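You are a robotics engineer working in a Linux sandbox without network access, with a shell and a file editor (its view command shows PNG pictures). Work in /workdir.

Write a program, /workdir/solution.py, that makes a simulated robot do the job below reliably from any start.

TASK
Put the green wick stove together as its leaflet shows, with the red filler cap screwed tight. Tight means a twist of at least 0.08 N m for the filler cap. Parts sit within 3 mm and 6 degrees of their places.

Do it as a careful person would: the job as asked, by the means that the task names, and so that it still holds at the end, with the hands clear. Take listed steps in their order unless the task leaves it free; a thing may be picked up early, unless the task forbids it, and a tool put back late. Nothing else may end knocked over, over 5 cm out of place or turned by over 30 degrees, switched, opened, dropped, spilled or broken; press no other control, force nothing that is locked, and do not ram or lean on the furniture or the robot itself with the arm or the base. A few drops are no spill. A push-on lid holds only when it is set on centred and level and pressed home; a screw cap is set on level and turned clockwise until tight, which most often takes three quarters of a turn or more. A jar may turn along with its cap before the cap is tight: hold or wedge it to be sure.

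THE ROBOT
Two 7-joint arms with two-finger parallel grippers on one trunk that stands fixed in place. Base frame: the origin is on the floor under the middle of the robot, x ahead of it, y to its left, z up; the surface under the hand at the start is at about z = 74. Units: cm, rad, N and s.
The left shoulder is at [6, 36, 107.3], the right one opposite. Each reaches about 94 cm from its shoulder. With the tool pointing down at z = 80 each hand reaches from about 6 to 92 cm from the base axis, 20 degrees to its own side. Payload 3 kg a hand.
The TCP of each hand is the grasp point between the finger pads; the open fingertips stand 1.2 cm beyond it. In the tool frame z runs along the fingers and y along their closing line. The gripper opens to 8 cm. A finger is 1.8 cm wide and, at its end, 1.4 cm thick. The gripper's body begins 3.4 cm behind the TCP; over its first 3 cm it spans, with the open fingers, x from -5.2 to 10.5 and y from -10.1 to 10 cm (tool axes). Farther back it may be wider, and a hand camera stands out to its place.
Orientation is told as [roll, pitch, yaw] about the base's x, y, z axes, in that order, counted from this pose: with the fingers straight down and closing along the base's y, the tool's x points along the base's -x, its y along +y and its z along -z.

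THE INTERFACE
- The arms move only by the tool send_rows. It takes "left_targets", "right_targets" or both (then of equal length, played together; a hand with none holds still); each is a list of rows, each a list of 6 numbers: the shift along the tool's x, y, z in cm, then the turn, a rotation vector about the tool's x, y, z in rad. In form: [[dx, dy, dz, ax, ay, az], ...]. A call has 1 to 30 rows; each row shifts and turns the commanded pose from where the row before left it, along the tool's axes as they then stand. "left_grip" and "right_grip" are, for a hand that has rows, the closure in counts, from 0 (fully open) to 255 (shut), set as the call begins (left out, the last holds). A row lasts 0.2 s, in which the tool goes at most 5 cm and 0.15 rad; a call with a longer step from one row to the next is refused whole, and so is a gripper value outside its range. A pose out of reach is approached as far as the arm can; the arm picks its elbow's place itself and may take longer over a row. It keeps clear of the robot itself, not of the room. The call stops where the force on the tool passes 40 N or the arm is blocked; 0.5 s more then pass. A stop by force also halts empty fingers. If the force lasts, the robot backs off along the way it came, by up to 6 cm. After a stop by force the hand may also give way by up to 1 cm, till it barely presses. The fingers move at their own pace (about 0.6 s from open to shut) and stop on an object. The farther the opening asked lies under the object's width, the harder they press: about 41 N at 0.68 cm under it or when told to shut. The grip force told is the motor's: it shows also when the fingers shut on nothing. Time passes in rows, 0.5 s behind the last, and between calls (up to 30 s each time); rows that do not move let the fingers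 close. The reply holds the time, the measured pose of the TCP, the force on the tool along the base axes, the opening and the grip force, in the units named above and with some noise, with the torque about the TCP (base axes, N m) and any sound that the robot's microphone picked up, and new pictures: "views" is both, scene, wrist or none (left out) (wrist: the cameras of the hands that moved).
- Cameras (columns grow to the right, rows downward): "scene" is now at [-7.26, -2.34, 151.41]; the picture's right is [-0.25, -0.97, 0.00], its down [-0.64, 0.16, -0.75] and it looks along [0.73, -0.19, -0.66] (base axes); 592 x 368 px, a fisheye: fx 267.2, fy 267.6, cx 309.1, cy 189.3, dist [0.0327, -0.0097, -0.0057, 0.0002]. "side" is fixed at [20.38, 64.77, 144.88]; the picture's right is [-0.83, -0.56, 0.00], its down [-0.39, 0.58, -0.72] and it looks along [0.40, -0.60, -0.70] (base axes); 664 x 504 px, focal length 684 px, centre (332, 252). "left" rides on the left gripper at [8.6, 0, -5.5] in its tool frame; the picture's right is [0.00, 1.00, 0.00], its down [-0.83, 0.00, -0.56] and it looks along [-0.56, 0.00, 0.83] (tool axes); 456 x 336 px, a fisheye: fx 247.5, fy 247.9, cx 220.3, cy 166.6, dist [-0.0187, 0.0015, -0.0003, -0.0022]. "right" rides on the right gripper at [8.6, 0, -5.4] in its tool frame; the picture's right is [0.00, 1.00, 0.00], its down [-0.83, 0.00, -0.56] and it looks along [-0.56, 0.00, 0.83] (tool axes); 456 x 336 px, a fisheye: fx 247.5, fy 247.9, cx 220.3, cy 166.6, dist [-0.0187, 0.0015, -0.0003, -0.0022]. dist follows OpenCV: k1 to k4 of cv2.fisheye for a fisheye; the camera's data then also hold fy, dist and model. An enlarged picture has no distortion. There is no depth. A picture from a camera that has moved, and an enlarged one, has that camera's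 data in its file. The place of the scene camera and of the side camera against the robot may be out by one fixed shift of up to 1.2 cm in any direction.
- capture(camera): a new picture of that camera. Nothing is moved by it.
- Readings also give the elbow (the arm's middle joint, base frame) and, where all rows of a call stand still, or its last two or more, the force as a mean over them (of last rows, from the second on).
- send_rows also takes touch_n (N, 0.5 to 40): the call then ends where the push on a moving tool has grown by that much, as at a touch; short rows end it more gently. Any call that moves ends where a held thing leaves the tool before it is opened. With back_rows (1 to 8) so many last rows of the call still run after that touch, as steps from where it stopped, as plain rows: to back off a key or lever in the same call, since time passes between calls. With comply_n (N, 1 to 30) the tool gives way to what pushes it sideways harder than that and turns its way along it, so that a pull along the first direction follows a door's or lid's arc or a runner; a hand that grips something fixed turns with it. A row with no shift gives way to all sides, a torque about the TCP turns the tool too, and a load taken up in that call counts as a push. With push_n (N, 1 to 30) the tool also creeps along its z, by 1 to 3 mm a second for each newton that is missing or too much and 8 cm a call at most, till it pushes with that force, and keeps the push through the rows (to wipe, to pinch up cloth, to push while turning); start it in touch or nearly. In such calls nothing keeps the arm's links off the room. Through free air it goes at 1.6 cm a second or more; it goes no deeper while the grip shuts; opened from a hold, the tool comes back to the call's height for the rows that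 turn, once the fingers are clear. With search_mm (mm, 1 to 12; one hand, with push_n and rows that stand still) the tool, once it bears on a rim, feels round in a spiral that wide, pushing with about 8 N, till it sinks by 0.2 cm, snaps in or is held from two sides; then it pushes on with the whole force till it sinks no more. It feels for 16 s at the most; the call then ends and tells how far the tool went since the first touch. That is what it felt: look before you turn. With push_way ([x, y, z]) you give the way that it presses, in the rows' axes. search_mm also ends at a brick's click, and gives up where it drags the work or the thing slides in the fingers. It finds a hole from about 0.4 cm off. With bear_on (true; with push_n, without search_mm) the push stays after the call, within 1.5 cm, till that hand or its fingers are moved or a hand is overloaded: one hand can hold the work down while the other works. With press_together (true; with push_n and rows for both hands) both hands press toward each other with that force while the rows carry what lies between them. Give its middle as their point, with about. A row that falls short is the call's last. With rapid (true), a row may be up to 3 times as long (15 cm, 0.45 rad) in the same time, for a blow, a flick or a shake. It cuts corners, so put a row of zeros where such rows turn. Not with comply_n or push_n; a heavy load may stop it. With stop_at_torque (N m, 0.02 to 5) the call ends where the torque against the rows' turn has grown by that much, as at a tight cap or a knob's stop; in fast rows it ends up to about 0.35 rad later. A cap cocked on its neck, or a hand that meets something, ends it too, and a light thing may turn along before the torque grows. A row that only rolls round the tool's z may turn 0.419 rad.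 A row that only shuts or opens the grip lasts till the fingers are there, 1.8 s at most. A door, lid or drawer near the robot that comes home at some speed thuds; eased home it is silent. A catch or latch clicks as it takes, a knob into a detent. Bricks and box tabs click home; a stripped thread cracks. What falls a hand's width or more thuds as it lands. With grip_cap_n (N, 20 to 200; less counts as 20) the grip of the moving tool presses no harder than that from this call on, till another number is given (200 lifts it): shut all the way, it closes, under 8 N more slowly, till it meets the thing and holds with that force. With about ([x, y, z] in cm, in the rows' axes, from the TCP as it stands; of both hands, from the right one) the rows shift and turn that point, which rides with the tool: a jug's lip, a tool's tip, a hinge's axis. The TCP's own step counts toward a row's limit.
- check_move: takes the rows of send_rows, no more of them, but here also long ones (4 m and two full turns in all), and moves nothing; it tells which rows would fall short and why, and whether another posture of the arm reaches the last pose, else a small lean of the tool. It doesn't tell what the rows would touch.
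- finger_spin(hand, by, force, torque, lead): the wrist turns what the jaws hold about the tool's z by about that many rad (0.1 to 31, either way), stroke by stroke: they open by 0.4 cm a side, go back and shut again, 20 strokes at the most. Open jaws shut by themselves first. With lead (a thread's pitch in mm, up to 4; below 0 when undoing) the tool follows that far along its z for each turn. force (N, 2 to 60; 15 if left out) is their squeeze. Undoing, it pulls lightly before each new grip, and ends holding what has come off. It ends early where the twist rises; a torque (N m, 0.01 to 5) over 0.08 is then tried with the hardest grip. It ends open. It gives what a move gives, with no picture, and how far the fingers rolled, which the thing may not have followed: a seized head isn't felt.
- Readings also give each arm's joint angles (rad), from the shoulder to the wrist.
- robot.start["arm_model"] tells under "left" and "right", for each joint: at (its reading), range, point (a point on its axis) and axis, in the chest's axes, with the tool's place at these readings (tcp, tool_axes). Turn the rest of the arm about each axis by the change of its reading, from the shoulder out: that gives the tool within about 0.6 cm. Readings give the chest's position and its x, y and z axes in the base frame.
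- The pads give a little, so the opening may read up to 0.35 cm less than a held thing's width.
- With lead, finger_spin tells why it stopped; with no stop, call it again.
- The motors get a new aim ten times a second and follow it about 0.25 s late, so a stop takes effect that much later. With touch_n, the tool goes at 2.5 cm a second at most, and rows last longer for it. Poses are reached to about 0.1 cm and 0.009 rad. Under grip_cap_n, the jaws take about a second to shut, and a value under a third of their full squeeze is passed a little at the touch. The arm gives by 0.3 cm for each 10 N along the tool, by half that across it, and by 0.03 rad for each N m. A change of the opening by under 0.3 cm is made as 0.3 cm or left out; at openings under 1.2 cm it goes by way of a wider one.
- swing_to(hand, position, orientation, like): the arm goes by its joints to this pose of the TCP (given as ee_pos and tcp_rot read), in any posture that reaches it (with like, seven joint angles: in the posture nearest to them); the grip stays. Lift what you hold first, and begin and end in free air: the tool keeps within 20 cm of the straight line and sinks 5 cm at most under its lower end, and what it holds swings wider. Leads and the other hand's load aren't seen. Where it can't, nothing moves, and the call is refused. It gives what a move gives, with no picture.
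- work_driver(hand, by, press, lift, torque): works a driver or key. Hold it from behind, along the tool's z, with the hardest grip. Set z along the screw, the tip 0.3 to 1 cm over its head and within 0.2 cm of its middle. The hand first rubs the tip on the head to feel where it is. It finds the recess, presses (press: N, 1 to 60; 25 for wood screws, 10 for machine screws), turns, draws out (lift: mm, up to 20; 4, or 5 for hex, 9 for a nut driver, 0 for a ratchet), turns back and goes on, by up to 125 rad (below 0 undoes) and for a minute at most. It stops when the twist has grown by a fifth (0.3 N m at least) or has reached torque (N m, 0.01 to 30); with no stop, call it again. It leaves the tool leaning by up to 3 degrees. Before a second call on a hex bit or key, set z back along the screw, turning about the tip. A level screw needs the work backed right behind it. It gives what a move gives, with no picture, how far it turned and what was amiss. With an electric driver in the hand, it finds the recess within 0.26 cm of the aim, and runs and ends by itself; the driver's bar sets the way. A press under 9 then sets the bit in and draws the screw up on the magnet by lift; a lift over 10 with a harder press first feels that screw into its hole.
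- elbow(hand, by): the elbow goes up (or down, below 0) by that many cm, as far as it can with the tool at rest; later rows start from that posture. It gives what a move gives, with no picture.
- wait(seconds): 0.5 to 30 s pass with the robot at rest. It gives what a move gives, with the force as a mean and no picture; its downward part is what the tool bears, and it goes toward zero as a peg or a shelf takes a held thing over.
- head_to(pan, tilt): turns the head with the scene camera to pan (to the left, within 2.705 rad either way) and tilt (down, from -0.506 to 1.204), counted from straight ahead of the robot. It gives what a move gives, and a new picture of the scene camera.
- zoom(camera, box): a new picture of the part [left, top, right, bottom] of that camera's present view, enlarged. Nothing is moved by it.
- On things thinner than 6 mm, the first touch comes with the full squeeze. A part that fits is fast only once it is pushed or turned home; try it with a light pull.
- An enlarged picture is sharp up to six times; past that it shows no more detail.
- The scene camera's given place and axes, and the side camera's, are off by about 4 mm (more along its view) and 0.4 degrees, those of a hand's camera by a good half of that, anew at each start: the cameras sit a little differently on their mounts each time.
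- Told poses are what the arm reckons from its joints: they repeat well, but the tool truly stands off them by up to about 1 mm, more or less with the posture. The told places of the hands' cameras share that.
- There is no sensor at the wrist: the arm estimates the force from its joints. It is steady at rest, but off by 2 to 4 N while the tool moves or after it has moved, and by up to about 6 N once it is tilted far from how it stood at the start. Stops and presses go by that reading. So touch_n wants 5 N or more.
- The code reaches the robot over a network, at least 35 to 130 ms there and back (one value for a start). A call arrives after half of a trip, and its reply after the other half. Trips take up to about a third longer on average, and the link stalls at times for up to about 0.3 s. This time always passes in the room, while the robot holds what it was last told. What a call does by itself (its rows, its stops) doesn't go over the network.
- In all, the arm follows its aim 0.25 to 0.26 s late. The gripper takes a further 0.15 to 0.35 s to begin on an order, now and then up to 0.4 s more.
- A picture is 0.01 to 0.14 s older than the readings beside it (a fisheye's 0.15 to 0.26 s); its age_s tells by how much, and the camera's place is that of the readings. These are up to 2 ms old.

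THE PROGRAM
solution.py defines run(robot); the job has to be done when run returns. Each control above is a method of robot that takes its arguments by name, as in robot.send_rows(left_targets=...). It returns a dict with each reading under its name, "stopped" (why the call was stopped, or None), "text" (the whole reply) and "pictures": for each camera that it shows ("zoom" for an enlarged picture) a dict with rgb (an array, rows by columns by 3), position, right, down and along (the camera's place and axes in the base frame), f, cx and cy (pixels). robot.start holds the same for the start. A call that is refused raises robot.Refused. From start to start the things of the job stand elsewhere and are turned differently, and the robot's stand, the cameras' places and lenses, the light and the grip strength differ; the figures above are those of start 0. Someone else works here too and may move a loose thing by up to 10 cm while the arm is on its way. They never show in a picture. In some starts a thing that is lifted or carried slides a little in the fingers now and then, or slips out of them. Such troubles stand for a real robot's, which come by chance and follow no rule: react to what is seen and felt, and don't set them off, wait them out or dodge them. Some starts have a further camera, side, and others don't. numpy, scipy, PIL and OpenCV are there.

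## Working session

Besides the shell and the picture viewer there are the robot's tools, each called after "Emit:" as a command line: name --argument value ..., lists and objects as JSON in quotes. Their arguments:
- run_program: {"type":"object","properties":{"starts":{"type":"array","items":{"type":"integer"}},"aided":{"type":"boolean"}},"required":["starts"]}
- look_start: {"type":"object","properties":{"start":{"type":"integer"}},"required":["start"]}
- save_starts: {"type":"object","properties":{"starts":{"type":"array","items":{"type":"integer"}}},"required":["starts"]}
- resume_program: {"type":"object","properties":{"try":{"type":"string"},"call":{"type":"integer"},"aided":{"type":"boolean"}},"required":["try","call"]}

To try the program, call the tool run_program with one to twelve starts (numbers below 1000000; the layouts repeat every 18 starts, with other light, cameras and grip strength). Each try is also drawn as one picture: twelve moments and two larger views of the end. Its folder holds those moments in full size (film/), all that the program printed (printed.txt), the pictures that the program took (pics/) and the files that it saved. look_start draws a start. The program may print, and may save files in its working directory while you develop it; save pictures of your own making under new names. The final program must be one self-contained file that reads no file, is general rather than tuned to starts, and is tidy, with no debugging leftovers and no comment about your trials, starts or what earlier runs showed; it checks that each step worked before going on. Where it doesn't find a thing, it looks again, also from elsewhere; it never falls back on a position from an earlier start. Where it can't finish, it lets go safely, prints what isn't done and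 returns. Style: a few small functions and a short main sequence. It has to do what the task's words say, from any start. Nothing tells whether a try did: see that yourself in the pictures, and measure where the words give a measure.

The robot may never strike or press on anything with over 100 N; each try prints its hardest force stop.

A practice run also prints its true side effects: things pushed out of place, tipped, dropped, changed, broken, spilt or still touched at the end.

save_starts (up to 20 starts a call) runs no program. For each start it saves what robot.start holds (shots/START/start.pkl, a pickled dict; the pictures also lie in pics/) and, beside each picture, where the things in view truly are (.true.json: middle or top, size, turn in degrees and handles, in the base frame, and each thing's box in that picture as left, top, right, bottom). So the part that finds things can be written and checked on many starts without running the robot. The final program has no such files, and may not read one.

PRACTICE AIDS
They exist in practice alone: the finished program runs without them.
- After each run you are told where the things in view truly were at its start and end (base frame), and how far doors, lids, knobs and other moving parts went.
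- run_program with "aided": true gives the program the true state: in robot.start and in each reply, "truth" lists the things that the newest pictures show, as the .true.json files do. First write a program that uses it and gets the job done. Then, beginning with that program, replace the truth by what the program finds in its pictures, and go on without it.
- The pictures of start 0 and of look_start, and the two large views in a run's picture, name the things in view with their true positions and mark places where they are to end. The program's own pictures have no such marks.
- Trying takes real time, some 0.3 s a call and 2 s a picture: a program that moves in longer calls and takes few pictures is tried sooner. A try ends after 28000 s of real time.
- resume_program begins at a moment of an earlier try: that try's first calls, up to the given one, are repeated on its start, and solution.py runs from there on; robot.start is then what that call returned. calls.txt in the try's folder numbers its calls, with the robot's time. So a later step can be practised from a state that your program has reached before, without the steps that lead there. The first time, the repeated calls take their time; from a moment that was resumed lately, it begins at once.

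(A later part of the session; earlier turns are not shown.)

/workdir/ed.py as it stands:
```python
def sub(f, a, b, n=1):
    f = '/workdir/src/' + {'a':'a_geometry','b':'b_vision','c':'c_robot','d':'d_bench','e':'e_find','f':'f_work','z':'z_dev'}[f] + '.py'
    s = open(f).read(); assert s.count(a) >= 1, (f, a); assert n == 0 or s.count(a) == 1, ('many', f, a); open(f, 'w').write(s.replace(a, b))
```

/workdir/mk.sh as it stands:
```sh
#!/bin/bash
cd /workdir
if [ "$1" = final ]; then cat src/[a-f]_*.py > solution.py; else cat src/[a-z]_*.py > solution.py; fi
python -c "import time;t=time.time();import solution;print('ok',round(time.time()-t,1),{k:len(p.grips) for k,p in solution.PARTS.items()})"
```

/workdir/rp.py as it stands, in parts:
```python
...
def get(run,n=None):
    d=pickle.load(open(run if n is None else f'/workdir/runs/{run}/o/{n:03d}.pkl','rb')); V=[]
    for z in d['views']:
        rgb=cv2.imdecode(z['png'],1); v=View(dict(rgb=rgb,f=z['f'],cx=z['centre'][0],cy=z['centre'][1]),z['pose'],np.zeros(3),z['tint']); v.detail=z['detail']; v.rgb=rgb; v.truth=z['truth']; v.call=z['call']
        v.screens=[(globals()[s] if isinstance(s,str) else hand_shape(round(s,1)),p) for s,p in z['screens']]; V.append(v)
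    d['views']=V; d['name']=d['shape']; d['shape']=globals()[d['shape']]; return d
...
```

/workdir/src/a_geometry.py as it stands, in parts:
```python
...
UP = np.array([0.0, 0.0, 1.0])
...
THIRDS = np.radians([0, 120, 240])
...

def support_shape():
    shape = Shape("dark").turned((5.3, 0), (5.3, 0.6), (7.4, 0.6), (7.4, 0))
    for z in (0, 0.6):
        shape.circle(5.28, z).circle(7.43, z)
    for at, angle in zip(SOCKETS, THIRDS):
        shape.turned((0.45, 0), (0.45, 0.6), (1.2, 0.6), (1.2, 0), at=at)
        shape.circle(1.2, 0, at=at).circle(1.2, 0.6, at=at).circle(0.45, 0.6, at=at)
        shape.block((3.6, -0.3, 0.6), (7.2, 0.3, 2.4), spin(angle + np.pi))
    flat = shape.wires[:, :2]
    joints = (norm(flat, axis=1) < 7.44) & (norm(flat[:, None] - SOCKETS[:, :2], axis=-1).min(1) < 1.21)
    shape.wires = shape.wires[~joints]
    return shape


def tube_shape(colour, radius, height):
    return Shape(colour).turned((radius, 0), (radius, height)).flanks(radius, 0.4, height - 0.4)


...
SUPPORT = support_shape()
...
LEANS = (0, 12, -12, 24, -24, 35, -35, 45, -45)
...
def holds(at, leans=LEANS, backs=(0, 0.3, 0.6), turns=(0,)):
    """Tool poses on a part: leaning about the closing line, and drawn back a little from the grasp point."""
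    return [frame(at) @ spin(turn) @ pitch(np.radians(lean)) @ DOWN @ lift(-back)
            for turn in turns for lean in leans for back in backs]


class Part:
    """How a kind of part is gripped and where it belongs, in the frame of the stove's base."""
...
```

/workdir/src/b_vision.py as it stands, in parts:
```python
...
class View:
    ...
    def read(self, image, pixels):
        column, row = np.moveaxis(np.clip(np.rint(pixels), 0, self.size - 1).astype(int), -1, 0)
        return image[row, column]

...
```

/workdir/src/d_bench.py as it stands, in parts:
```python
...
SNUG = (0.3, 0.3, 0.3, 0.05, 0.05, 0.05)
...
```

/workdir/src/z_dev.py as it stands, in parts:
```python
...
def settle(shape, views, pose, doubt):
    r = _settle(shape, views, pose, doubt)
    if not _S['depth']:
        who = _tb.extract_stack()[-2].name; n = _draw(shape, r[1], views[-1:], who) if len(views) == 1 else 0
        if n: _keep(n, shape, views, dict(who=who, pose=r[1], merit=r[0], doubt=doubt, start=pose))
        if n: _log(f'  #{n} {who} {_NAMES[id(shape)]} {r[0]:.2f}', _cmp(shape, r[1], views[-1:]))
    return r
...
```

```bash
cd /workdir && sed -n '213,230p;250,272p;290,312p' runs/027_start28/log.txt | cut -c1-170; grep -n -E "^ *63[0-9]" runs/027_start28/calls.txt | cut -c1-260
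```

```text
[602 912s] plan pan support left final grip [-4.8  -0.    2.15] 0.0 pick [57.12 26.87 77.11] lean 0 heading -76 wound -0.4 place [58.97 -8.66 96.02] lean 0 heading -60 wo
[607 919s]   #121 confirm pan support 0.74 [55.91 31.54 76.13] tilt 0.3 err [-0.01  0.02  0.03] true tilt 0
[611 924s]   #122 confirm pan support 0.68 [55.9  31.55 76.11] tilt 0.3 err [-0.03  0.02  0.  ] true tilt 0
[615 928s]   #123 examine pan support 0.73 [55.92 31.36 79.69] tilt 10.6 err [-0.01  0.02  0.03] true tilt 10
[615 928s] examine foot in tool [ 4.42 -0.02  3.05] axis [ 0.18  0.   -0.98] opening 0.59
[620 936s]   #124 examine pan support 0.73 [56.7  -4.88 97.71] tilt 17.0 err [-0.04  0.06 -0.05] true tilt 17
[620 936s] examine foot in tool [ 3.41 -0.02  4.37] axis [ 0.47  0.   -0.88] opening 0.59
[630 949s]    stop send_rows stopped in row 5 (left hand): TOUCH [[-1.7, 1.1, 2.1]]
[632 950s]   #125 examine pan support 0.67 [56.52 -4.46 95.53] tilt 4.8 err [-0.04  0.02  0.01] true tilt 5
[632 950s] examine foot in tool [ 3.73 -0.01  4.04] axis [ 0.39 -0.   -0.92] opening 0.59
[635 954s]   #126 examine pan support 0.70 [56.66 -4.6  96.84] tilt 3.7 err [ 0.    0.07 -0.02] true tilt 4
[635 954s] examine foot in tool [3.16 0.   4.55] axis [ 0.52  0.   -0.86] opening 0.59
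[637 956s] TROUBLE the left hand did not get there: out of reach
[639 959s] TROUBLE the left hand did not get there: out of reach
[643 970s]    stop send_rows stopped in row 21 (left hand): TOUCH [[-0.4, 0.6, -1.7]]
[646 974s] let_go
[649 978s] recover
[649 978s] is_seated pan support False [ 0.62 27.8  -0.17]
[737 1094s]   #141 examine pan support 0.70 [56.54 -4.55 95.53] tilt 4.5 err [-0.01  0.02  0.  ] true tilt 5
[737 1094s] examine foot in tool [ 4.02 -0.    3.52] axis [ 0.3  -0.   -0.95] opening 0.59
[740 1097s]   #142 examine pan support 0.53 [56.65 -4.73 97.14] tilt 0.4 err [-0.01  0.05  0.33] true tilt 4
[740 1097s] examine foot in tool [ 3.6  -0.03  3.92] axis [ 0.38 -0.   -0.92] opening 0.59
[743 1102s]    stop send_rows stopped in row 5 (left hand): TOUCH [[-0.9, 0.9, -1.9]]
[744 1104s]    stop send_rows stopped in row 7 (left hand): TOUCH [[-1.4, 1.2, 1.8]]
[746 1105s]   #143 examine pan support 0.69 [56.42 -4.37 96.09] tilt 2.3 err [-0.04  0.01  0.  ] true tilt 3
[746 1105s] examine foot in tool [ 3.8  -0.08  3.85] axis [ 0.37  0.02 -0.93] opening 0.59
[749 1108s]   #144 examine pan support 0.72 [56.58 -4.48 97.11] tilt 5.6 err [-0.08  0.09  0.02] true tilt 5
[749 1108s] examine foot in tool [ 3.38 -0.02  4.25] axis [ 0.47 -0.   -0.88] opening 0.59
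[758 1120s]    stop send_rows stopped in row 3 (left hand): TOUCH [[-1.0, 3.0, 4.0]]
[759 1122s]    stop send_rows stopped in row 3 (left hand): TOUCH [[-1.8, 1.5, 1.9]]
[761 1122s]   #145 examine pan support 0.65 [56.41 -4.64 95.62] tilt 4.8 err [-0.05  0.03  0.07] true tilt 5
[761 1122s] examine foot in tool [ 3.18 -0.15  4.39] axis [ 0.51  0.07 -0.86] opening 0.69
[764 1126s]   #146 examine pan support 0.70 [56.6  -4.73 96.83] tilt 10.3 err [-0.04  0.04 -0.03] true tilt 10
[764 1126s] examine foot in tool [ 2.57 -0.01  4.86] axis [ 0.62  0.   -0.79] opening 0.59
[765 1128s] TROUBLE the left hand did not get there: out of reach
[767 1130s] TROUBLE the left hand did not get there: out of reach
[769 1132s] TROUBLE the left hand did not get there: out of reach
[771 1134s] TROUBLE the left hand did not get there: out of reach
[775 1144s]    stop send_rows stopped in row 13 (left hand): TOUCH [[-2.6, 1.4, -3.4]]
[778 1148s] let_go
[781 1151s] recover
[864 1270s]   #161 confirm pan support 0.76 [58.62 21.58 76.12] tilt 0.4 err [-0.03  0.06  0.01] true tilt 0
[868 1274s]   #162 confirm pan support 0.70 [58.63 21.6  76.11] tilt 0.4 err [-0.02  0.08  0.01] true tilt 0
[872 1278s]   #163 examine pan support 0.72 [58.85 21.41 79.51] tilt 13.7 err [ 0.01  0.06 -0.  ] true tilt 13
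[872 1278s] examine foot in tool [ 4.34 -0.    3.22] axis [ 0.24  0.   -0.97] opening 0.59
[877 1286s]   #164 examine pan support 0.59 [56.74 -4.79 97.95] tilt 13.8 err [-0.01 -0.04 -0.16] true tilt 12
[877 1286s] examine foot in tool [ 3.43 -0.01  4.31] axis [ 0.47  0.   -0.88] opening 0.59
[887 1300s]    stop send_rows stopped in row 4 (left hand): TOUCH [[-0.8, 2.8, -3.8]]
[889 1300s]   #165 examine pan support 0.67 [56.6  -4.55 95.14] tilt 0.5 err [-0.06  0.02  0.03] true tilt 0
[889 1300s] examine foot in tool [ 3.4  -0.    4.37] axis [ 0.48  0.   -0.88] opening 0.59
[893 1307s] TROUBLE the left hand did not get there: out of reach
[896 1311s] recover
[896 1311s] is_seated pan support True [ 0.31 -0.09 19.05]
[897 1312s] TROUBLE the left hand did not get there: out of reach
[900 1314s] recover
[900 1314s] is_seated pan support True [ 0.31 -0.09 19.05]
[917 1340s]   #166 track_base stove base 0.77 [56.45 -4.55 79.27] tilt 0.1 err [-0.05 -0.05 -0.03] true tilt 0
[926 1350s]   #167 inspect pan support 0.70 [56.25 -4.58 95.15] tilt 0.3 err [-0.09 -0.09  0.05] true tilt 0
[926 1350s]   #168 inspect pan support 0.70 [56.25 -4.58 95.15] tilt 0.3 err [-0.09 -0.1   0.05] true tilt 0
[926 1350s] is_seated pan support True [-0.21 -0.01 19.08]
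[929 1358s] END ['filler cap', 'burner ring', 'inner chimney', 'outer chimney', 'heat shield', 'first leg', 'second leg', 'third leg', 'pan support'] 125cpu
630:630 948.9 s send_rows
631:631 949.9 s wait
632:632 950.0 s zoom
633:633 952.4 s send_rows
634:634 953.5 s wait
635:635 953.5 s zoom
636:636 955.5 s send_rows
637:637 956.5 s send_rows
638:638 957.6 s send_rows
639:639 959.1 s send_rows
```

```bash
cd /workdir && python - <<'E'
from ed import sub
sub('a','''    "pan support": Part(SUPPORT, 0.6, holds((-4.8, 0, 2.15), LEANS[:5], turns=(0, np.pi)), 19 * UP, (2.6,), turns=THIRDS),''',
'''    "pan support": Part(SUPPORT, 3.6, RIB_HOLDS, 19 * UP, (2.6,), turns=THIRDS),''')
sub('a','''PARTS = {''','''RIB_HOLDS = holds((-5.4, 0, 2.15), LEANS[:5], (0, 0.3), turns=(np.pi / 2, -np.pi / 2))
PARTS = {''')
E
./mk.sh; for f in runs/02[567]_start*/log.txt; do echo -n "$(echo $f | cut -d/ -f2) "; grep -A1 "examine pan support" $f | grep "foot in tool" | head -3 | sed 's/.*axis \[ *\([-0-9.]*\).*/\1/' | tr '\n' ' '; echo -n "| shield "; grep -A1 "examine heat shield" $f | grep "foot in tool" | head -3 | sed 's/.*axis \[ *\([-0-9.]*\) *\([-0-9.]*\).*/\1,\2/' | tr '\n' ' '; echo; done
```

```text
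ok 0.4 {'filler cap': 59, 'burner ring': 15, 'inner chimney': 79, 'outer chimney': 68, 'heat shield': 54, 'pan support': 20, 'first leg': 65, 'second leg': 65, 'third leg': 65}
025_start14 -0.01 0.04 0.04 | shield -0.,0.01 0.01,0.02 0.01,0.02 
025_start16 -0.01 0.03 0.04 | shield -0.01,0.01 -0.,0.02 -0.,0.02 
025_start17 -0. 0. 0. | shield -0.01,0.02 -0.01,0.02 -0.,0.02 
025_start2 0. -0. 0. | shield 0.,0.01 0.01,0.02 0.01,0.02 
025_start4 0.01 0.01 0. | shield 0.01,0. 0.01,0.01 0.01,0.01 
025_start9 0. -0. -0.01 | shield 0.,-0.01 0.,-0.02 0.,-0.02 
026_start12 0.01 0.01 0. | shield 0.,0.02 0.01,0.02 0.,0.03 
026_start14 -0. -0.01 -0.01 | shield -0.,0.02 0.01,0.02 0.01,0.02 
026_start16 | shield 
026_start17 0.01 0.01 0.01 | shield 0.01,0.01 0.01,0.02 0.01,0.02 
026_start2 -0.01 -0.01 -0.01 | shield 0.,0.01 0.,0.02 0.,0.02 
026_start3 | shield 0.,0.01 0.,0.02 0.,0.02 
027_start18 -0. -0. -0. | shield 0.,0.02 0.01,0.02 0.01,0.03 
027_start19 -0.02 -0.01 -0.01 | shield 0.,0.01 0.,0.02 0.,0.02 
027_start23 -0. -0.01 -0.01 | shield -0.01,-0.02 -0.01,-0.02 -0.01,-0.02 
027_start24 -0. -0. -0. | shield 0.,-0.01 0.01,-0.01 0.,-0.01 
027_start25 -0. -0. 0. | shield -0.01,0.02 -0.,0.03 -0.01,0.03 
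027_start26 0. 0.01 0.01 | shield 0.01,0.01 0.01,0.02 0.01,0.03 
027_start28 0.18 0.47 0.39 | shield 0.,0.02 0.01,0.02 0.01,0.02 
027_start29 0. 0. 0. | shield -0.,0.02 -0.01,0.04 -0.,0.04 
027_start31 0. -0. -0. | shield 0.,-0.02 0.,-0.02 0.,-0.02 
```

Emit:
run_program --starts '[28,23,20,22]' --aided true

```text
start 28: the program ran to its end; ended at 1120 s after 753 calls; force stops 0; side effects: none; picture: runs/028_start28/film.png
truly, at the start (base frame, cm): stove base middle [56.5, -4.5, 79.3], turned -90.0 degrees; burner ring middle [52.0, 12.0, 76.1], turned -90.0 degrees; inner chimney middle [38.2, -22.7, 76.0], turned 85.0 degrees; outer chimney middle [55.8, -54.0, 76.8], turned -178.0 degrees; heat shield middle [65.3, -28.8, 80.1], turned 127.0 degrees; stove leg middle [48.5, -30.5, 82.5], turned -90.0 degrees; stove leg middle [48.5, -36.3, 82.5], turned -90.0 degrees; stove leg middle [48.5, -42.1, 82.5], turned -90.0 degrees; pan support middle [55.7, 32.4, 76.1], turned 14.0 degrees; filler cap middle [69.4, 14.5, 75.5], turned -124.0 degrees; stove leaflet middle [87.4, 12.4, 87.3], turned -101.0 degrees; stove parts board middle [56.5, -4.5, 75.8], turned -90.0 degrees
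truly, at the end (base frame, cm): stove base middle [56.8, -4.2, 79.3], turned -90.0 degrees; burner ring middle [56.8, -4.3, 83.3], turned -74.0 degrees; inner chimney middle [56.7, -4.3, 86.7], turned -155.0 degrees; outer chimney middle [56.7, -4.3, 87.1], turned 20.0 degrees; heat shield middle [56.7, -4.3, 87.7], turned 159.0 degrees; stove leg middle [64.7, -4.3, 87.5], turned 132.0 degrees; stove leg middle [52.8, 2.7, 87.5], turned -71.0 degrees; stove leg middle [52.7, -11.2, 87.5], turned -72.0 degrees; pan support middle [57.7, -4.3, 95.1], turned -90.0 degrees; filler cap middle [49.4, -4.2, 80.8], turned 123.0 degrees
Trouble: the left hand did not get there: stopped in row 4 (left hand): the held thing left the tool; the commanded pose is now the measured one.
The stove is assembled.

start 23: the program ran to its end; ended at 318 s after 218 calls; force stops 0; side effects: none; picture: runs/028_start23/film.png
truly, at the start (base frame, cm): stove base middle [77.6, 1.3, 79.3], turned -92.0 degrees; burner ring middle [73.6, 17.9, 76.1], turned -92.0 degrees; inner chimney middle [71.0, -16.2, 79.1], turned -148.0 degrees; outer chimney middle [82.3, -17.4, 79.5], turned -134.0 degrees; heat shield middle [85.0, -31.4, 80.1], turned 134.0 degrees; stove leg middle [68.8, -24.5, 82.5], turned -92.0 degrees; stove leg middle [68.7, -30.3, 82.5], turned -92.0 degrees; stove leg middle [68.5, -36.1, 82.5], turned -92.0 degrees; pan support middle [75.2, 40.1, 76.1], turned -65.0 degrees; filler cap middle [91.2, 17.8, 75.4], turned -31.0 degrees; stove parts board middle [77.6, 1.3, 75.8], turned -92.0 degrees
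truly, at the end (base frame, cm): stove base middle [77.6, 1.3, 79.3], turned -92.0 degrees; burner ring middle [73.6, 17.9, 76.1], turned -92.0 degrees; inner chimney middle [71.0, -16.2, 79.1], turned -148.0 degrees; outer chimney middle [82.3, -17.4, 79.5], turned -134.0 degrees; heat shield middle [85.0, -31.4, 80.1], turned 134.0 degrees; stove leg middle [68.8, -24.5, 82.5], turned -92.0 degrees; stove leg middle [68.7, -30.3, 82.5], turned -92.0 degrees; stove leg middle [68.5, -36.1, 82.5], turned -92.0 degrees; pan support middle [75.2, 40.1, 76.1], turned -65.0 degrees; filler cap middle [94.3, 22.2, 74.8], turned -20.0 degrees
Trouble: the filler cap is no longer where it was.
Trouble: there is no way to take the filler cap.
Trouble: there is no way to take the filler cap.
Trouble: there is no way to take the filler cap.
Trouble: there is no way to take the filler cap.
Trouble: there is no way to take the filler cap.
Trouble: there is no way to take the filler cap.
Trouble: there is no way to take the filler cap.
Trouble: there is no way to take the filler cap.
Trouble: there is no way to take the filler cap.
Trouble: there is no way to take the filler cap.
Trouble: there is no way to take the filler cap.
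Trouble: there is no way to take the filler cap.
Trouble: there is no way to take the filler cap.
Not done: filler cap, burner ring, inner chimney, outer chimney, heat shield, first leg, second leg, third leg, pan support

start 20: the program ran to its end; ended at 785 s after 540 calls; force stops 0; side effects: none; picture: runs/028_start20/film.png
truly, at the start (base frame, cm): stove base middle [52.6, 6.0, 79.3], turned -90.0 degrees; burner ring middle [48.2, 22.5, 76.1], turned -90.0 degrees; inner chimney middle [51.4, -35.5, 79.1], turned 45.0 degrees; outer chimney middle [50.4, -10.7, 79.5], turned -164.0 degrees; heat shield middle [55.4, -23.6, 80.1], turned 89.0 degrees; stove leg middle [44.5, -20.0, 82.5], turned -90.0 degrees; stove leg middle [44.5, -25.8, 82.5], turned -90.0 degrees; stove leg middle [44.5, -31.6, 82.5], turned -90.0 degrees; pan support middle [53.7, 39.5, 76.1], turned -90.0 degrees; filler cap middle [42.6, 37.2, 75.7], turned -180.0 degrees; stove parts board middle [52.6, 6.0, 75.8], turned -90.0 degrees; stove leaflet middle [80.1, 17.4, 87.3], turned -89.0 degrees; sieve disc middle [64.5, -48.5, 75.0], turned -90.0 degrees; pulp bag middle [78.5, -48.5, 77.2], turned -90.0 degrees
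truly, at the end (base frame, cm): stove base middle [52.5, 6.0, 79.3], turned -90.0 degrees; burner ring middle [52.5, 6.0, 83.3], turned -82.0 degrees; inner chimney middle [52.5, 5.9, 86.7], turned 39.0 degrees; outer chimney middle [52.5, 6.0, 87.1], turned -3.0 degrees; heat shield middle [52.6, 6.0, 87.7], turned 153.0 degrees; stove leg middle [60.5, 5.9, 87.5], turned -61.0 degrees; stove leg middle [48.5, 12.9, 87.5], turned -75.0 degrees; stove leg middle [48.4, -1.0, 87.5], turned -78.0 degrees; pan support middle [53.4, 5.9, 95.1], turned -90.0 degrees; filler cap middle [45.1, 6.0, 80.8], turned 152.0 degrees
The stove is assembled.

start 22: the program ran to its end; ended at 862 s after 566 calls; force stops 0; side effects: none; picture: runs/028_start22/film.png
truly, at the start (base frame, cm): stove base middle [41.6, -5.0, 79.3], turned -88.0 degrees; burner ring middle [36.7, 11.4, 76.1], turned -88.0 degrees; inner chimney middle [47.9, -45.7, 79.1], turned 178.0 degrees; outer chimney middle [47.2, -25.2, 79.5], turned 167.0 degrees; heat shield middle [46.9, -35.8, 80.1], turned -88.0 degrees; stove leg middle [34.3, -31.2, 82.5], turned -88.0 degrees; stove leg middle [34.4, -37.0, 82.5], turned -88.0 degrees; stove leg middle [34.6, -42.8, 82.5], turned -88.0 degrees; pan support middle [40.3, 31.3, 76.1], turned -23.0 degrees; filler cap middle [49.6, 16.8, 75.7], turned -97.0 degrees; stove leaflet middle [78.1, 2.4, 87.3], turned -110.0 degrees; stove parts board middle [41.6, -5.0, 75.8], turned -88.0 degrees
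truly, at the end (base frame, cm): stove base middle [41.5, -4.9, 79.3], turned -89.0 degrees; burner ring middle [41.5, -5.0, 83.3], turned -108.0 degrees; inner chimney middle [41.5, -5.0, 86.7], turned -176.0 degrees; outer chimney middle [41.6, -4.9, 87.1], turned -47.0 degrees; heat shield middle [41.5, -4.9, 87.7], turned -43.0 degrees; stove leg middle [49.5, -4.8, 87.5], turned -97.0 degrees; stove leg middle [37.3, 1.9, 87.5], turned -67.0 degrees; stove leg middle [37.6, -12.0, 87.5], turned -116.0 degrees; pan support middle [42.5, -4.9, 95.1], turned -89.0 degrees; filler cap middle [34.1, -5.1, 80.8], turned -23.0 degrees
The stove is assembled.
```

```bash
cd /workdir; python t22.py 028 | cut -c1-150; for s in 28 20 22; do echo == $s; grep -A1 -E "examine pan support|plan pan|TROUBLE" runs/028_start$s/log.txt | grep -E "foot in|plan pan|TROUBLE|examine pan" | cut -c1-170 | tail -9; done; echo; sed -n 24,50p runs/028_start23/log.txt | cut -c1-260
```

```text
028_start20 fil 0.0 | bur 0.0 | inn 1.0 | out 0.0 | hea 1.0 [1. 0.] | pan 1.0 [-0. -1.] | legs 1.0 0.3 1.2
028_start22 fil 0.7 | bur 1.0 | inn 1.0 | out 1.0 | hea 0.0 [0. 0.] | pan 1.0 [ 1.  -0.2] | legs 0.4 1.0 1.1
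028_start23 fil   - | bur   - | inn   - | out   - | hea   - | pan   - | legs 
028_start28 fil 0.0 | bur 1.0 | inn 1.4 | out 1.4 | hea 1.4 [-1. -1.] | pan 1.0 [ 0. -1.] | legs 1.4 0.3 1.2
== 28
[598 904s] plan pan support left final grip [ 2.7  -4.68  2.15] 0.0 pick [59.8  35.32 77.07] lean 0 heading -46 wound 0.0 place [59.18  0.24 96.03] lean 0 heading -29 wou
[609 920s] TROUBLE the left hand did not get there: stopped in row 4 (left hand): the held thing left the tool; the commanded pose is now the measured one
[693 1036s] plan pan support left final grip [-5.4   0.    2.15] 0.0 pick [52.39 29.27 77.1 ] lean 0 heading -17 wound 0.6 place [51.41 -4.22 96.06] lean 0 heading -90 wo
[705 1054s]   #136 examine pan support 0.71 [53.9  34.51 80.41] tilt 0.9 err [-0.03  0.07  0.  ] true tilt 1
[705 1054s] examine foot in tool [0.11 5.54 2.32] axis [ 0.01 -0.   -1.  ] opening 3.8
[710 1064s]   #137 examine pan support 0.69 [56.8  -4.27 99.18] tilt 0.4 err [-0.    0.14 -0.02] true tilt 1
[710 1064s] examine foot in tool [0.09 5.45 2.34] axis [ 0.01  0.01 -1.  ] opening 3.8
[722 1077s]   #138 examine pan support 0.69 [56.83 -4.21 95.04] tilt 0.5 err [ 0.03  0.09 -0.05] true tilt 0
[722 1077s] examine foot in tool [0.07 5.46 2.35] axis [ 0.02  0.   -1.  ] opening 3.8
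== 20
[476 692s] plan pan support left final grip [2.7  4.68 2.15] 0.0 pick [55.34 44.18 77.07] lean 0 heading -30 wound 0.1 place [55.21 10.63 96.04] lean 0 heading -30 wound 
[489 708s]   #99 examine pan support 0.70 [52.59 39.44 80.6 ] tilt 0.8 err [-0.11  0.03 -0.  ] true tilt 0
[489 708s] examine foot in tool [ 0.11 -5.56  2.26] axis [-0.    0.01 -1.  ] opening 3.77
[494 716s]   #100 examine pan support 0.65 [52.55  5.98 98.85] tilt 0.9 err [-0.05 -0.01  0.05] true tilt 1
[494 716s] examine foot in tool [ 0.1  -5.56  2.66] axis [-0.   -0.01 -1.  ] opening 3.77
[506 729s]   #101 examine pan support 0.60 [52.43  5.98 95.11] tilt 0.4 err [-0.07  0.08  0.01] true tilt 0
[506 729s] examine foot in tool [ 0.07 -5.55  2.66] axis [ 0. -0. -1.] opening 3.77
== 22
[502 771s] plan pan support left final grip [-5.4   0.    2.15] 0.0 pick [37.76 25.48 77.07] lean 0 heading -23 wound 0.7 place [36.09 -5.15 96.06] lean 0 heading -89 wou
[515 788s]   #99 examine pan support 0.73 [39.97 30.53 80.53] tilt 0.4 err [ 0.02 -0.04  0.03] true tilt 0
[515 788s] examine foot in tool [-0.    5.5   2.24] axis [-0.   -0.01 -1.  ] opening 3.78
[520 796s]   #100 examine pan support 0.67 [41.49 -5.05 99.21] tilt 0.5 err [-0.01 -0.03  0.01] true tilt 0
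[520 796s] examine foot in tool [-0.1   5.46  2.25] axis [-0. -0. -1.] opening 3.78
[532 810s]   #101 examine pan support 0.65 [41.58 -5.06 95.13] tilt 0.2 err [-0.02 -0.04  0.04] true tilt 0
[532 810s] examine foot in tool [-0.12  5.47  2.22] axis [ 0.   -0.01 -1.  ] opening 3.78

[57 104s] is_seated filler cap False [12.71 16.98 -0.27]
[58 104s] plan filler cap left spot grip [ 0.5  -0.13  1.8 ] 60.0 pick [91.21 18.02 76.48] lean 35 heading -193 wound -2.4 place [68.75 27.06 77.38] lean 34 heading -182 wound -2.2
[62 112s]   #20 confirm filler cap -0.04 [91.21 17.88 75.19] tilt 26.7 err [-3.09 -4.32  0.39] true tilt 0
[62 112s] TROUBLE the filler cap is no longer where it was
[65 117s] recover
[73 128s]   #21 inspect filler cap 0.06 [91.77 17.9  74.91] tilt 32.4 err [-2.53 -4.3   0.11] true tilt 0
[73 128s]   #22 inspect filler cap 0.05 [86.32 17.65 76.57] tilt 29.2 err [-7.98 -4.55  1.77] true tilt 0
[73 128s]   #23 inspect filler cap 0.12 [91.16 19.82 75.95] tilt 85.5 err [-3.14 -2.38  1.15] true tilt 0
[77 132s]   #24 spot filler cap 0.92 [94.47 22.26 74.64] tilt 1.7 err [ 0.17  0.06 -0.16] true tilt 0
[85 143s]   #25 inspect filler cap 0.96 [94.32 22.3  74.85] tilt 0.7 err [0.02 0.1  0.05] true tilt 0
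[85 143s] is_seated filler cap False [16.05 21.49 -0.89]
[85 143s] TROUBLE there is no way to take the filler cap
[88 148s] recover
[96 158s]   #26 inspect filler cap 0.95 [94.32 22.27 74.82] tilt 0.5 err [0.02 0.07 0.02] true tilt 0
[96 158s] is_seated filler cap False [16.04 21.45 -0.89]
[96 158s] TROUBLE there is no way to take the filler cap
[99 162s] recover
[107 172s]   #27 inspect filler cap 0.94 [94.29 22.3  74.87] tilt 0.6 err [-0.01  0.1   0.07] true tilt 0
[107 172s] is_seated filler cap False [16.01 21.48 -0.89]
[107 172s] TROUBLE there is no way to take the filler cap
[110 176s] recover
[118 186s]   #28 inspect filler cap 0.95 [94.3  22.27 74.81] tilt 0.5 err [0.   0.07 0.01] true tilt 0
[118 186s] is_seated filler cap False [16.03 21.45 -0.89]
[118 186s] TROUBLE there is no way to take the filler cap
[121 190s] recover
[129 200s]   #29 inspect filler cap 0.94 [94.31 22.29 74.84] tilt 0.4 err [0.01 0.09 0.04] true tilt 0
[129 200s] is_seated filler cap False [16.03 21.48 -0.9 ]
```

```bash
cd /workdir && grep -E "track_base|TROUBLE|plan |stop " runs/028_start28/log.txt | sed -n '/plan third/,$p' | cut -c1-150 | head -24; cat > t29.py <<'E'
from rp import *
import re
D=[]
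for run in sorted(glob.glob('runs/028_start2[028]'))+sorted(glob.glob('runs/027_start*'))[:4]:
    L=open(run+'/log.txt').read()
    for who in ('examine','confirm','inspect'):
        ns=[int(x) for x in re.findall(r'#(\d+) '+who+' pan support 0\.[6-9]',L)]
        if who!='examine' or '028' in run: D+=[(who,get(run[5:],n)) for n in ns[-2:]]
src=open('src/a_geometry.py').read(); src=src[src.index('def support_shape'):src.index('def tube_shape')]
for a,b in [('xx','xx'),('(7.2, 0.3, 2.4)','(7.4, 0.3, 2.4)'),('(7.2, 0.3, 2.4)','(7.3, 0.3, 2.4)'),('(3.6, -0.3','(3.5, -0.3'),('(3.6, -0.3','(3.7, -0.3')]:
    exec(src.replace(a,b)); S=support_shape()
    print(b,{w:round(np.mean([settle(S,d['views'],d['pose'],SNUG)[0] for k,d in D if k==w]),3) for w in ('examine','confirm','inspect')})
E
python t29.py
```

```text
[536 820s] plan third leg right final grip [-0.   0.  12.4] 0.0 pick [ 48.43 -42.15  87.3 ] lean 0 heading 42 wound 0.1 place [ 52.64 -11.45  92.32] l
[556 845s]   #110 track_base stove base 0.74 [56.43 -4.61 79.3 ] tilt 0.2 err [-0.07 -0.11 -0.  ] true tilt 0
[559 851s]    stop send_rows stopped in row 17 (right hand): TOUCH [[-1.6, -1.2, 1.2]]
[574 868s]   #112 track_base stove base 0.74 [56.42 -4.58 79.3 ] tilt 0.2 err [-0.08 -0.08 -0.  ] true tilt 0
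[589 894s]   #114 track_base stove base 0.70 [56.51 -4.51 79.3 ] tilt 0.2 err [ 0.01 -0.01 -0.  ] true tilt 0
[598 904s] plan pan support left final grip [ 2.7  -4.68  2.15] 0.0 pick [59.8  35.32 77.07] lean 0 heading -46 wound 0.0 place [59.18  0.24 96.03] le
[609 920s]    stop send_rows stopped in row 4 (left hand): the held thing left the tool; the commanded pose is now the measured one [[-0.8, -0.6, 0.6]
[609 920s] TROUBLE the left hand did not get there: stopped in row 4 (left hand): the held thing left the tool; the commanded pose is now the measured
[622 937s]   #120 track_base stove base 0.70 [56.81 -4.33 79.3 ] tilt 0.2 err [ 0.01 -0.03  0.  ] true tilt 0
[632 949s]   #122 track_base stove base 0.77 [56.86 -4.25 79.3 ] tilt 0.2 err [ 0.06  0.05 -0.  ] true tilt 0
[645 968s]   #124 track_base stove base 0.79 [56.76 -4.35 79.31] tilt 0.2 err [-0.04 -0.05  0.01] true tilt 0
[662 995s]   #126 track_base stove base 0.71 [56.79 -4.28 79.3 ] tilt 0.2 err [-0.01  0.02  0.  ] true tilt 0
[684 1025s]   #130 track_base stove base 0.70 [56.8  -4.27 79.3 ] tilt 0.2 err [0.   0.03 0.  ] true tilt 0
[693 1036s] plan pan support left final grip [-5.4   0.    2.15] 0.0 pick [52.39 29.27 77.1 ] lean 0 heading -17 wound 0.6 place [51.41 -4.22 96.06] l
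[720 1076s]    stop send_rows stopped in row 5 (left hand): TOUCH [[-1.2, 0.5, -1.4]]
[742 1101s]   #139 track_base stove base 0.68 [56.82 -4.25 79.3 ] tilt 0.3 err [ 0.02 -0.05  0.  ] true tilt 0
xx {'examine': np.float64(0.658), 'confirm': np.float64(0.7), 'inspect': np.float64(0.688)}
(7.4, 0.3, 2.4) {'examine': np.float64(0.667), 'confirm': np.float64(0.708), 'inspect': np.float64(0.697)}
(7.3, 0.3, 2.4) {'examine': np.float64(0.668), 'confirm': np.float64(0.711), 'inspect': np.float64(0.698)}
(3.5, -0.3 {'examine': np.float64(0.649), 'confirm': np.float64(0.695), 'inspect': np.float64(0.679)}
(3.7, -0.3 {'examine': np.float64(0.659), 'confirm': np.float64(0.701), 'inspect': np.float64(0.685)}/workdir/t29.py:7: SyntaxWarning: invalid escape sequence '\.'
  ns=[int(x) for x in re.findall(r'#(\d+) '+who+' pan support 0\.[6-9]',L)]
```

```bash
cd /workdir && grep -n "7\.2\|RIB_HOLDS\|SUPPORT, 3" src/*.py; cat mk.sh; wc -l src/*.py
```

```text
src/a_geometry.py:194:    shape = Shape("green", 0.3).turned((9.55, 0), (9.55, 4.2), (8.9, 4.9), (2, 5), (2, 6.9), (3.4, 6.9), (3.4, 7.2),
src/a_geometry.py:195:                                       (1.1, 7.2), (1.1, 8.4), (0.8, 8.8), (0, 8.8))
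src/a_geometry.py:196:    shape.circle(8.8, 4.33, 0.7).circle(3.4, 7.2).circle(0.8, 8.8)
src/a_geometry.py:198:        shape.turned((1.05, 5), (1.05, 7.2), (0.8, 7.2), (0.62, 7), at=at)
src/a_geometry.py:199:        shape.circle(1.05, 7.2, at=at).circle(0.62, 7, at=at).flanks(1.05, 5.6, 7, at=at)
src/a_geometry.py:210:        shape.block((3.6, -0.3, 0.6), (7.2, 0.3, 2.4), spin(angle + np.pi))
src/a_geometry.py:300:RIB_HOLDS = holds((-5.4, 0, 2.15), LEANS[:5], (0, 0.3), turns=(np.pi / 2, -np.pi / 2))
src/a_geometry.py:303:    "burner ring": Part(RING, 3.1, holds(2.7 * UP, LEANS[:5]), 7.2 * UP, (3.0,)),
src/a_geometry.py:307:    "pan support": Part(SUPPORT, 3.6, RIB_HOLDS, 19 * UP, (2.6,), turns=THIRDS),
#!/bin/bash
cd /workdir
if [ "$1" = final ]; then cat src/[a-f]_*.py > solution.py; else cat src/[a-z]_*.py > solution.py; fi
python -c "import time;t=time.time();import solution;print('ok',round(time.time()-t,1),{k:len(p.grips) for k,p in solution.PARTS.items()})"
  312 src/a_geometry.py
  223 src/b_vision.py
  147 src/c_robot.py
  208 src/d_bench.py
  213 src/e_find.py
  310 src/f_work.py
   95 src/z_dev.py
 1508 total
```

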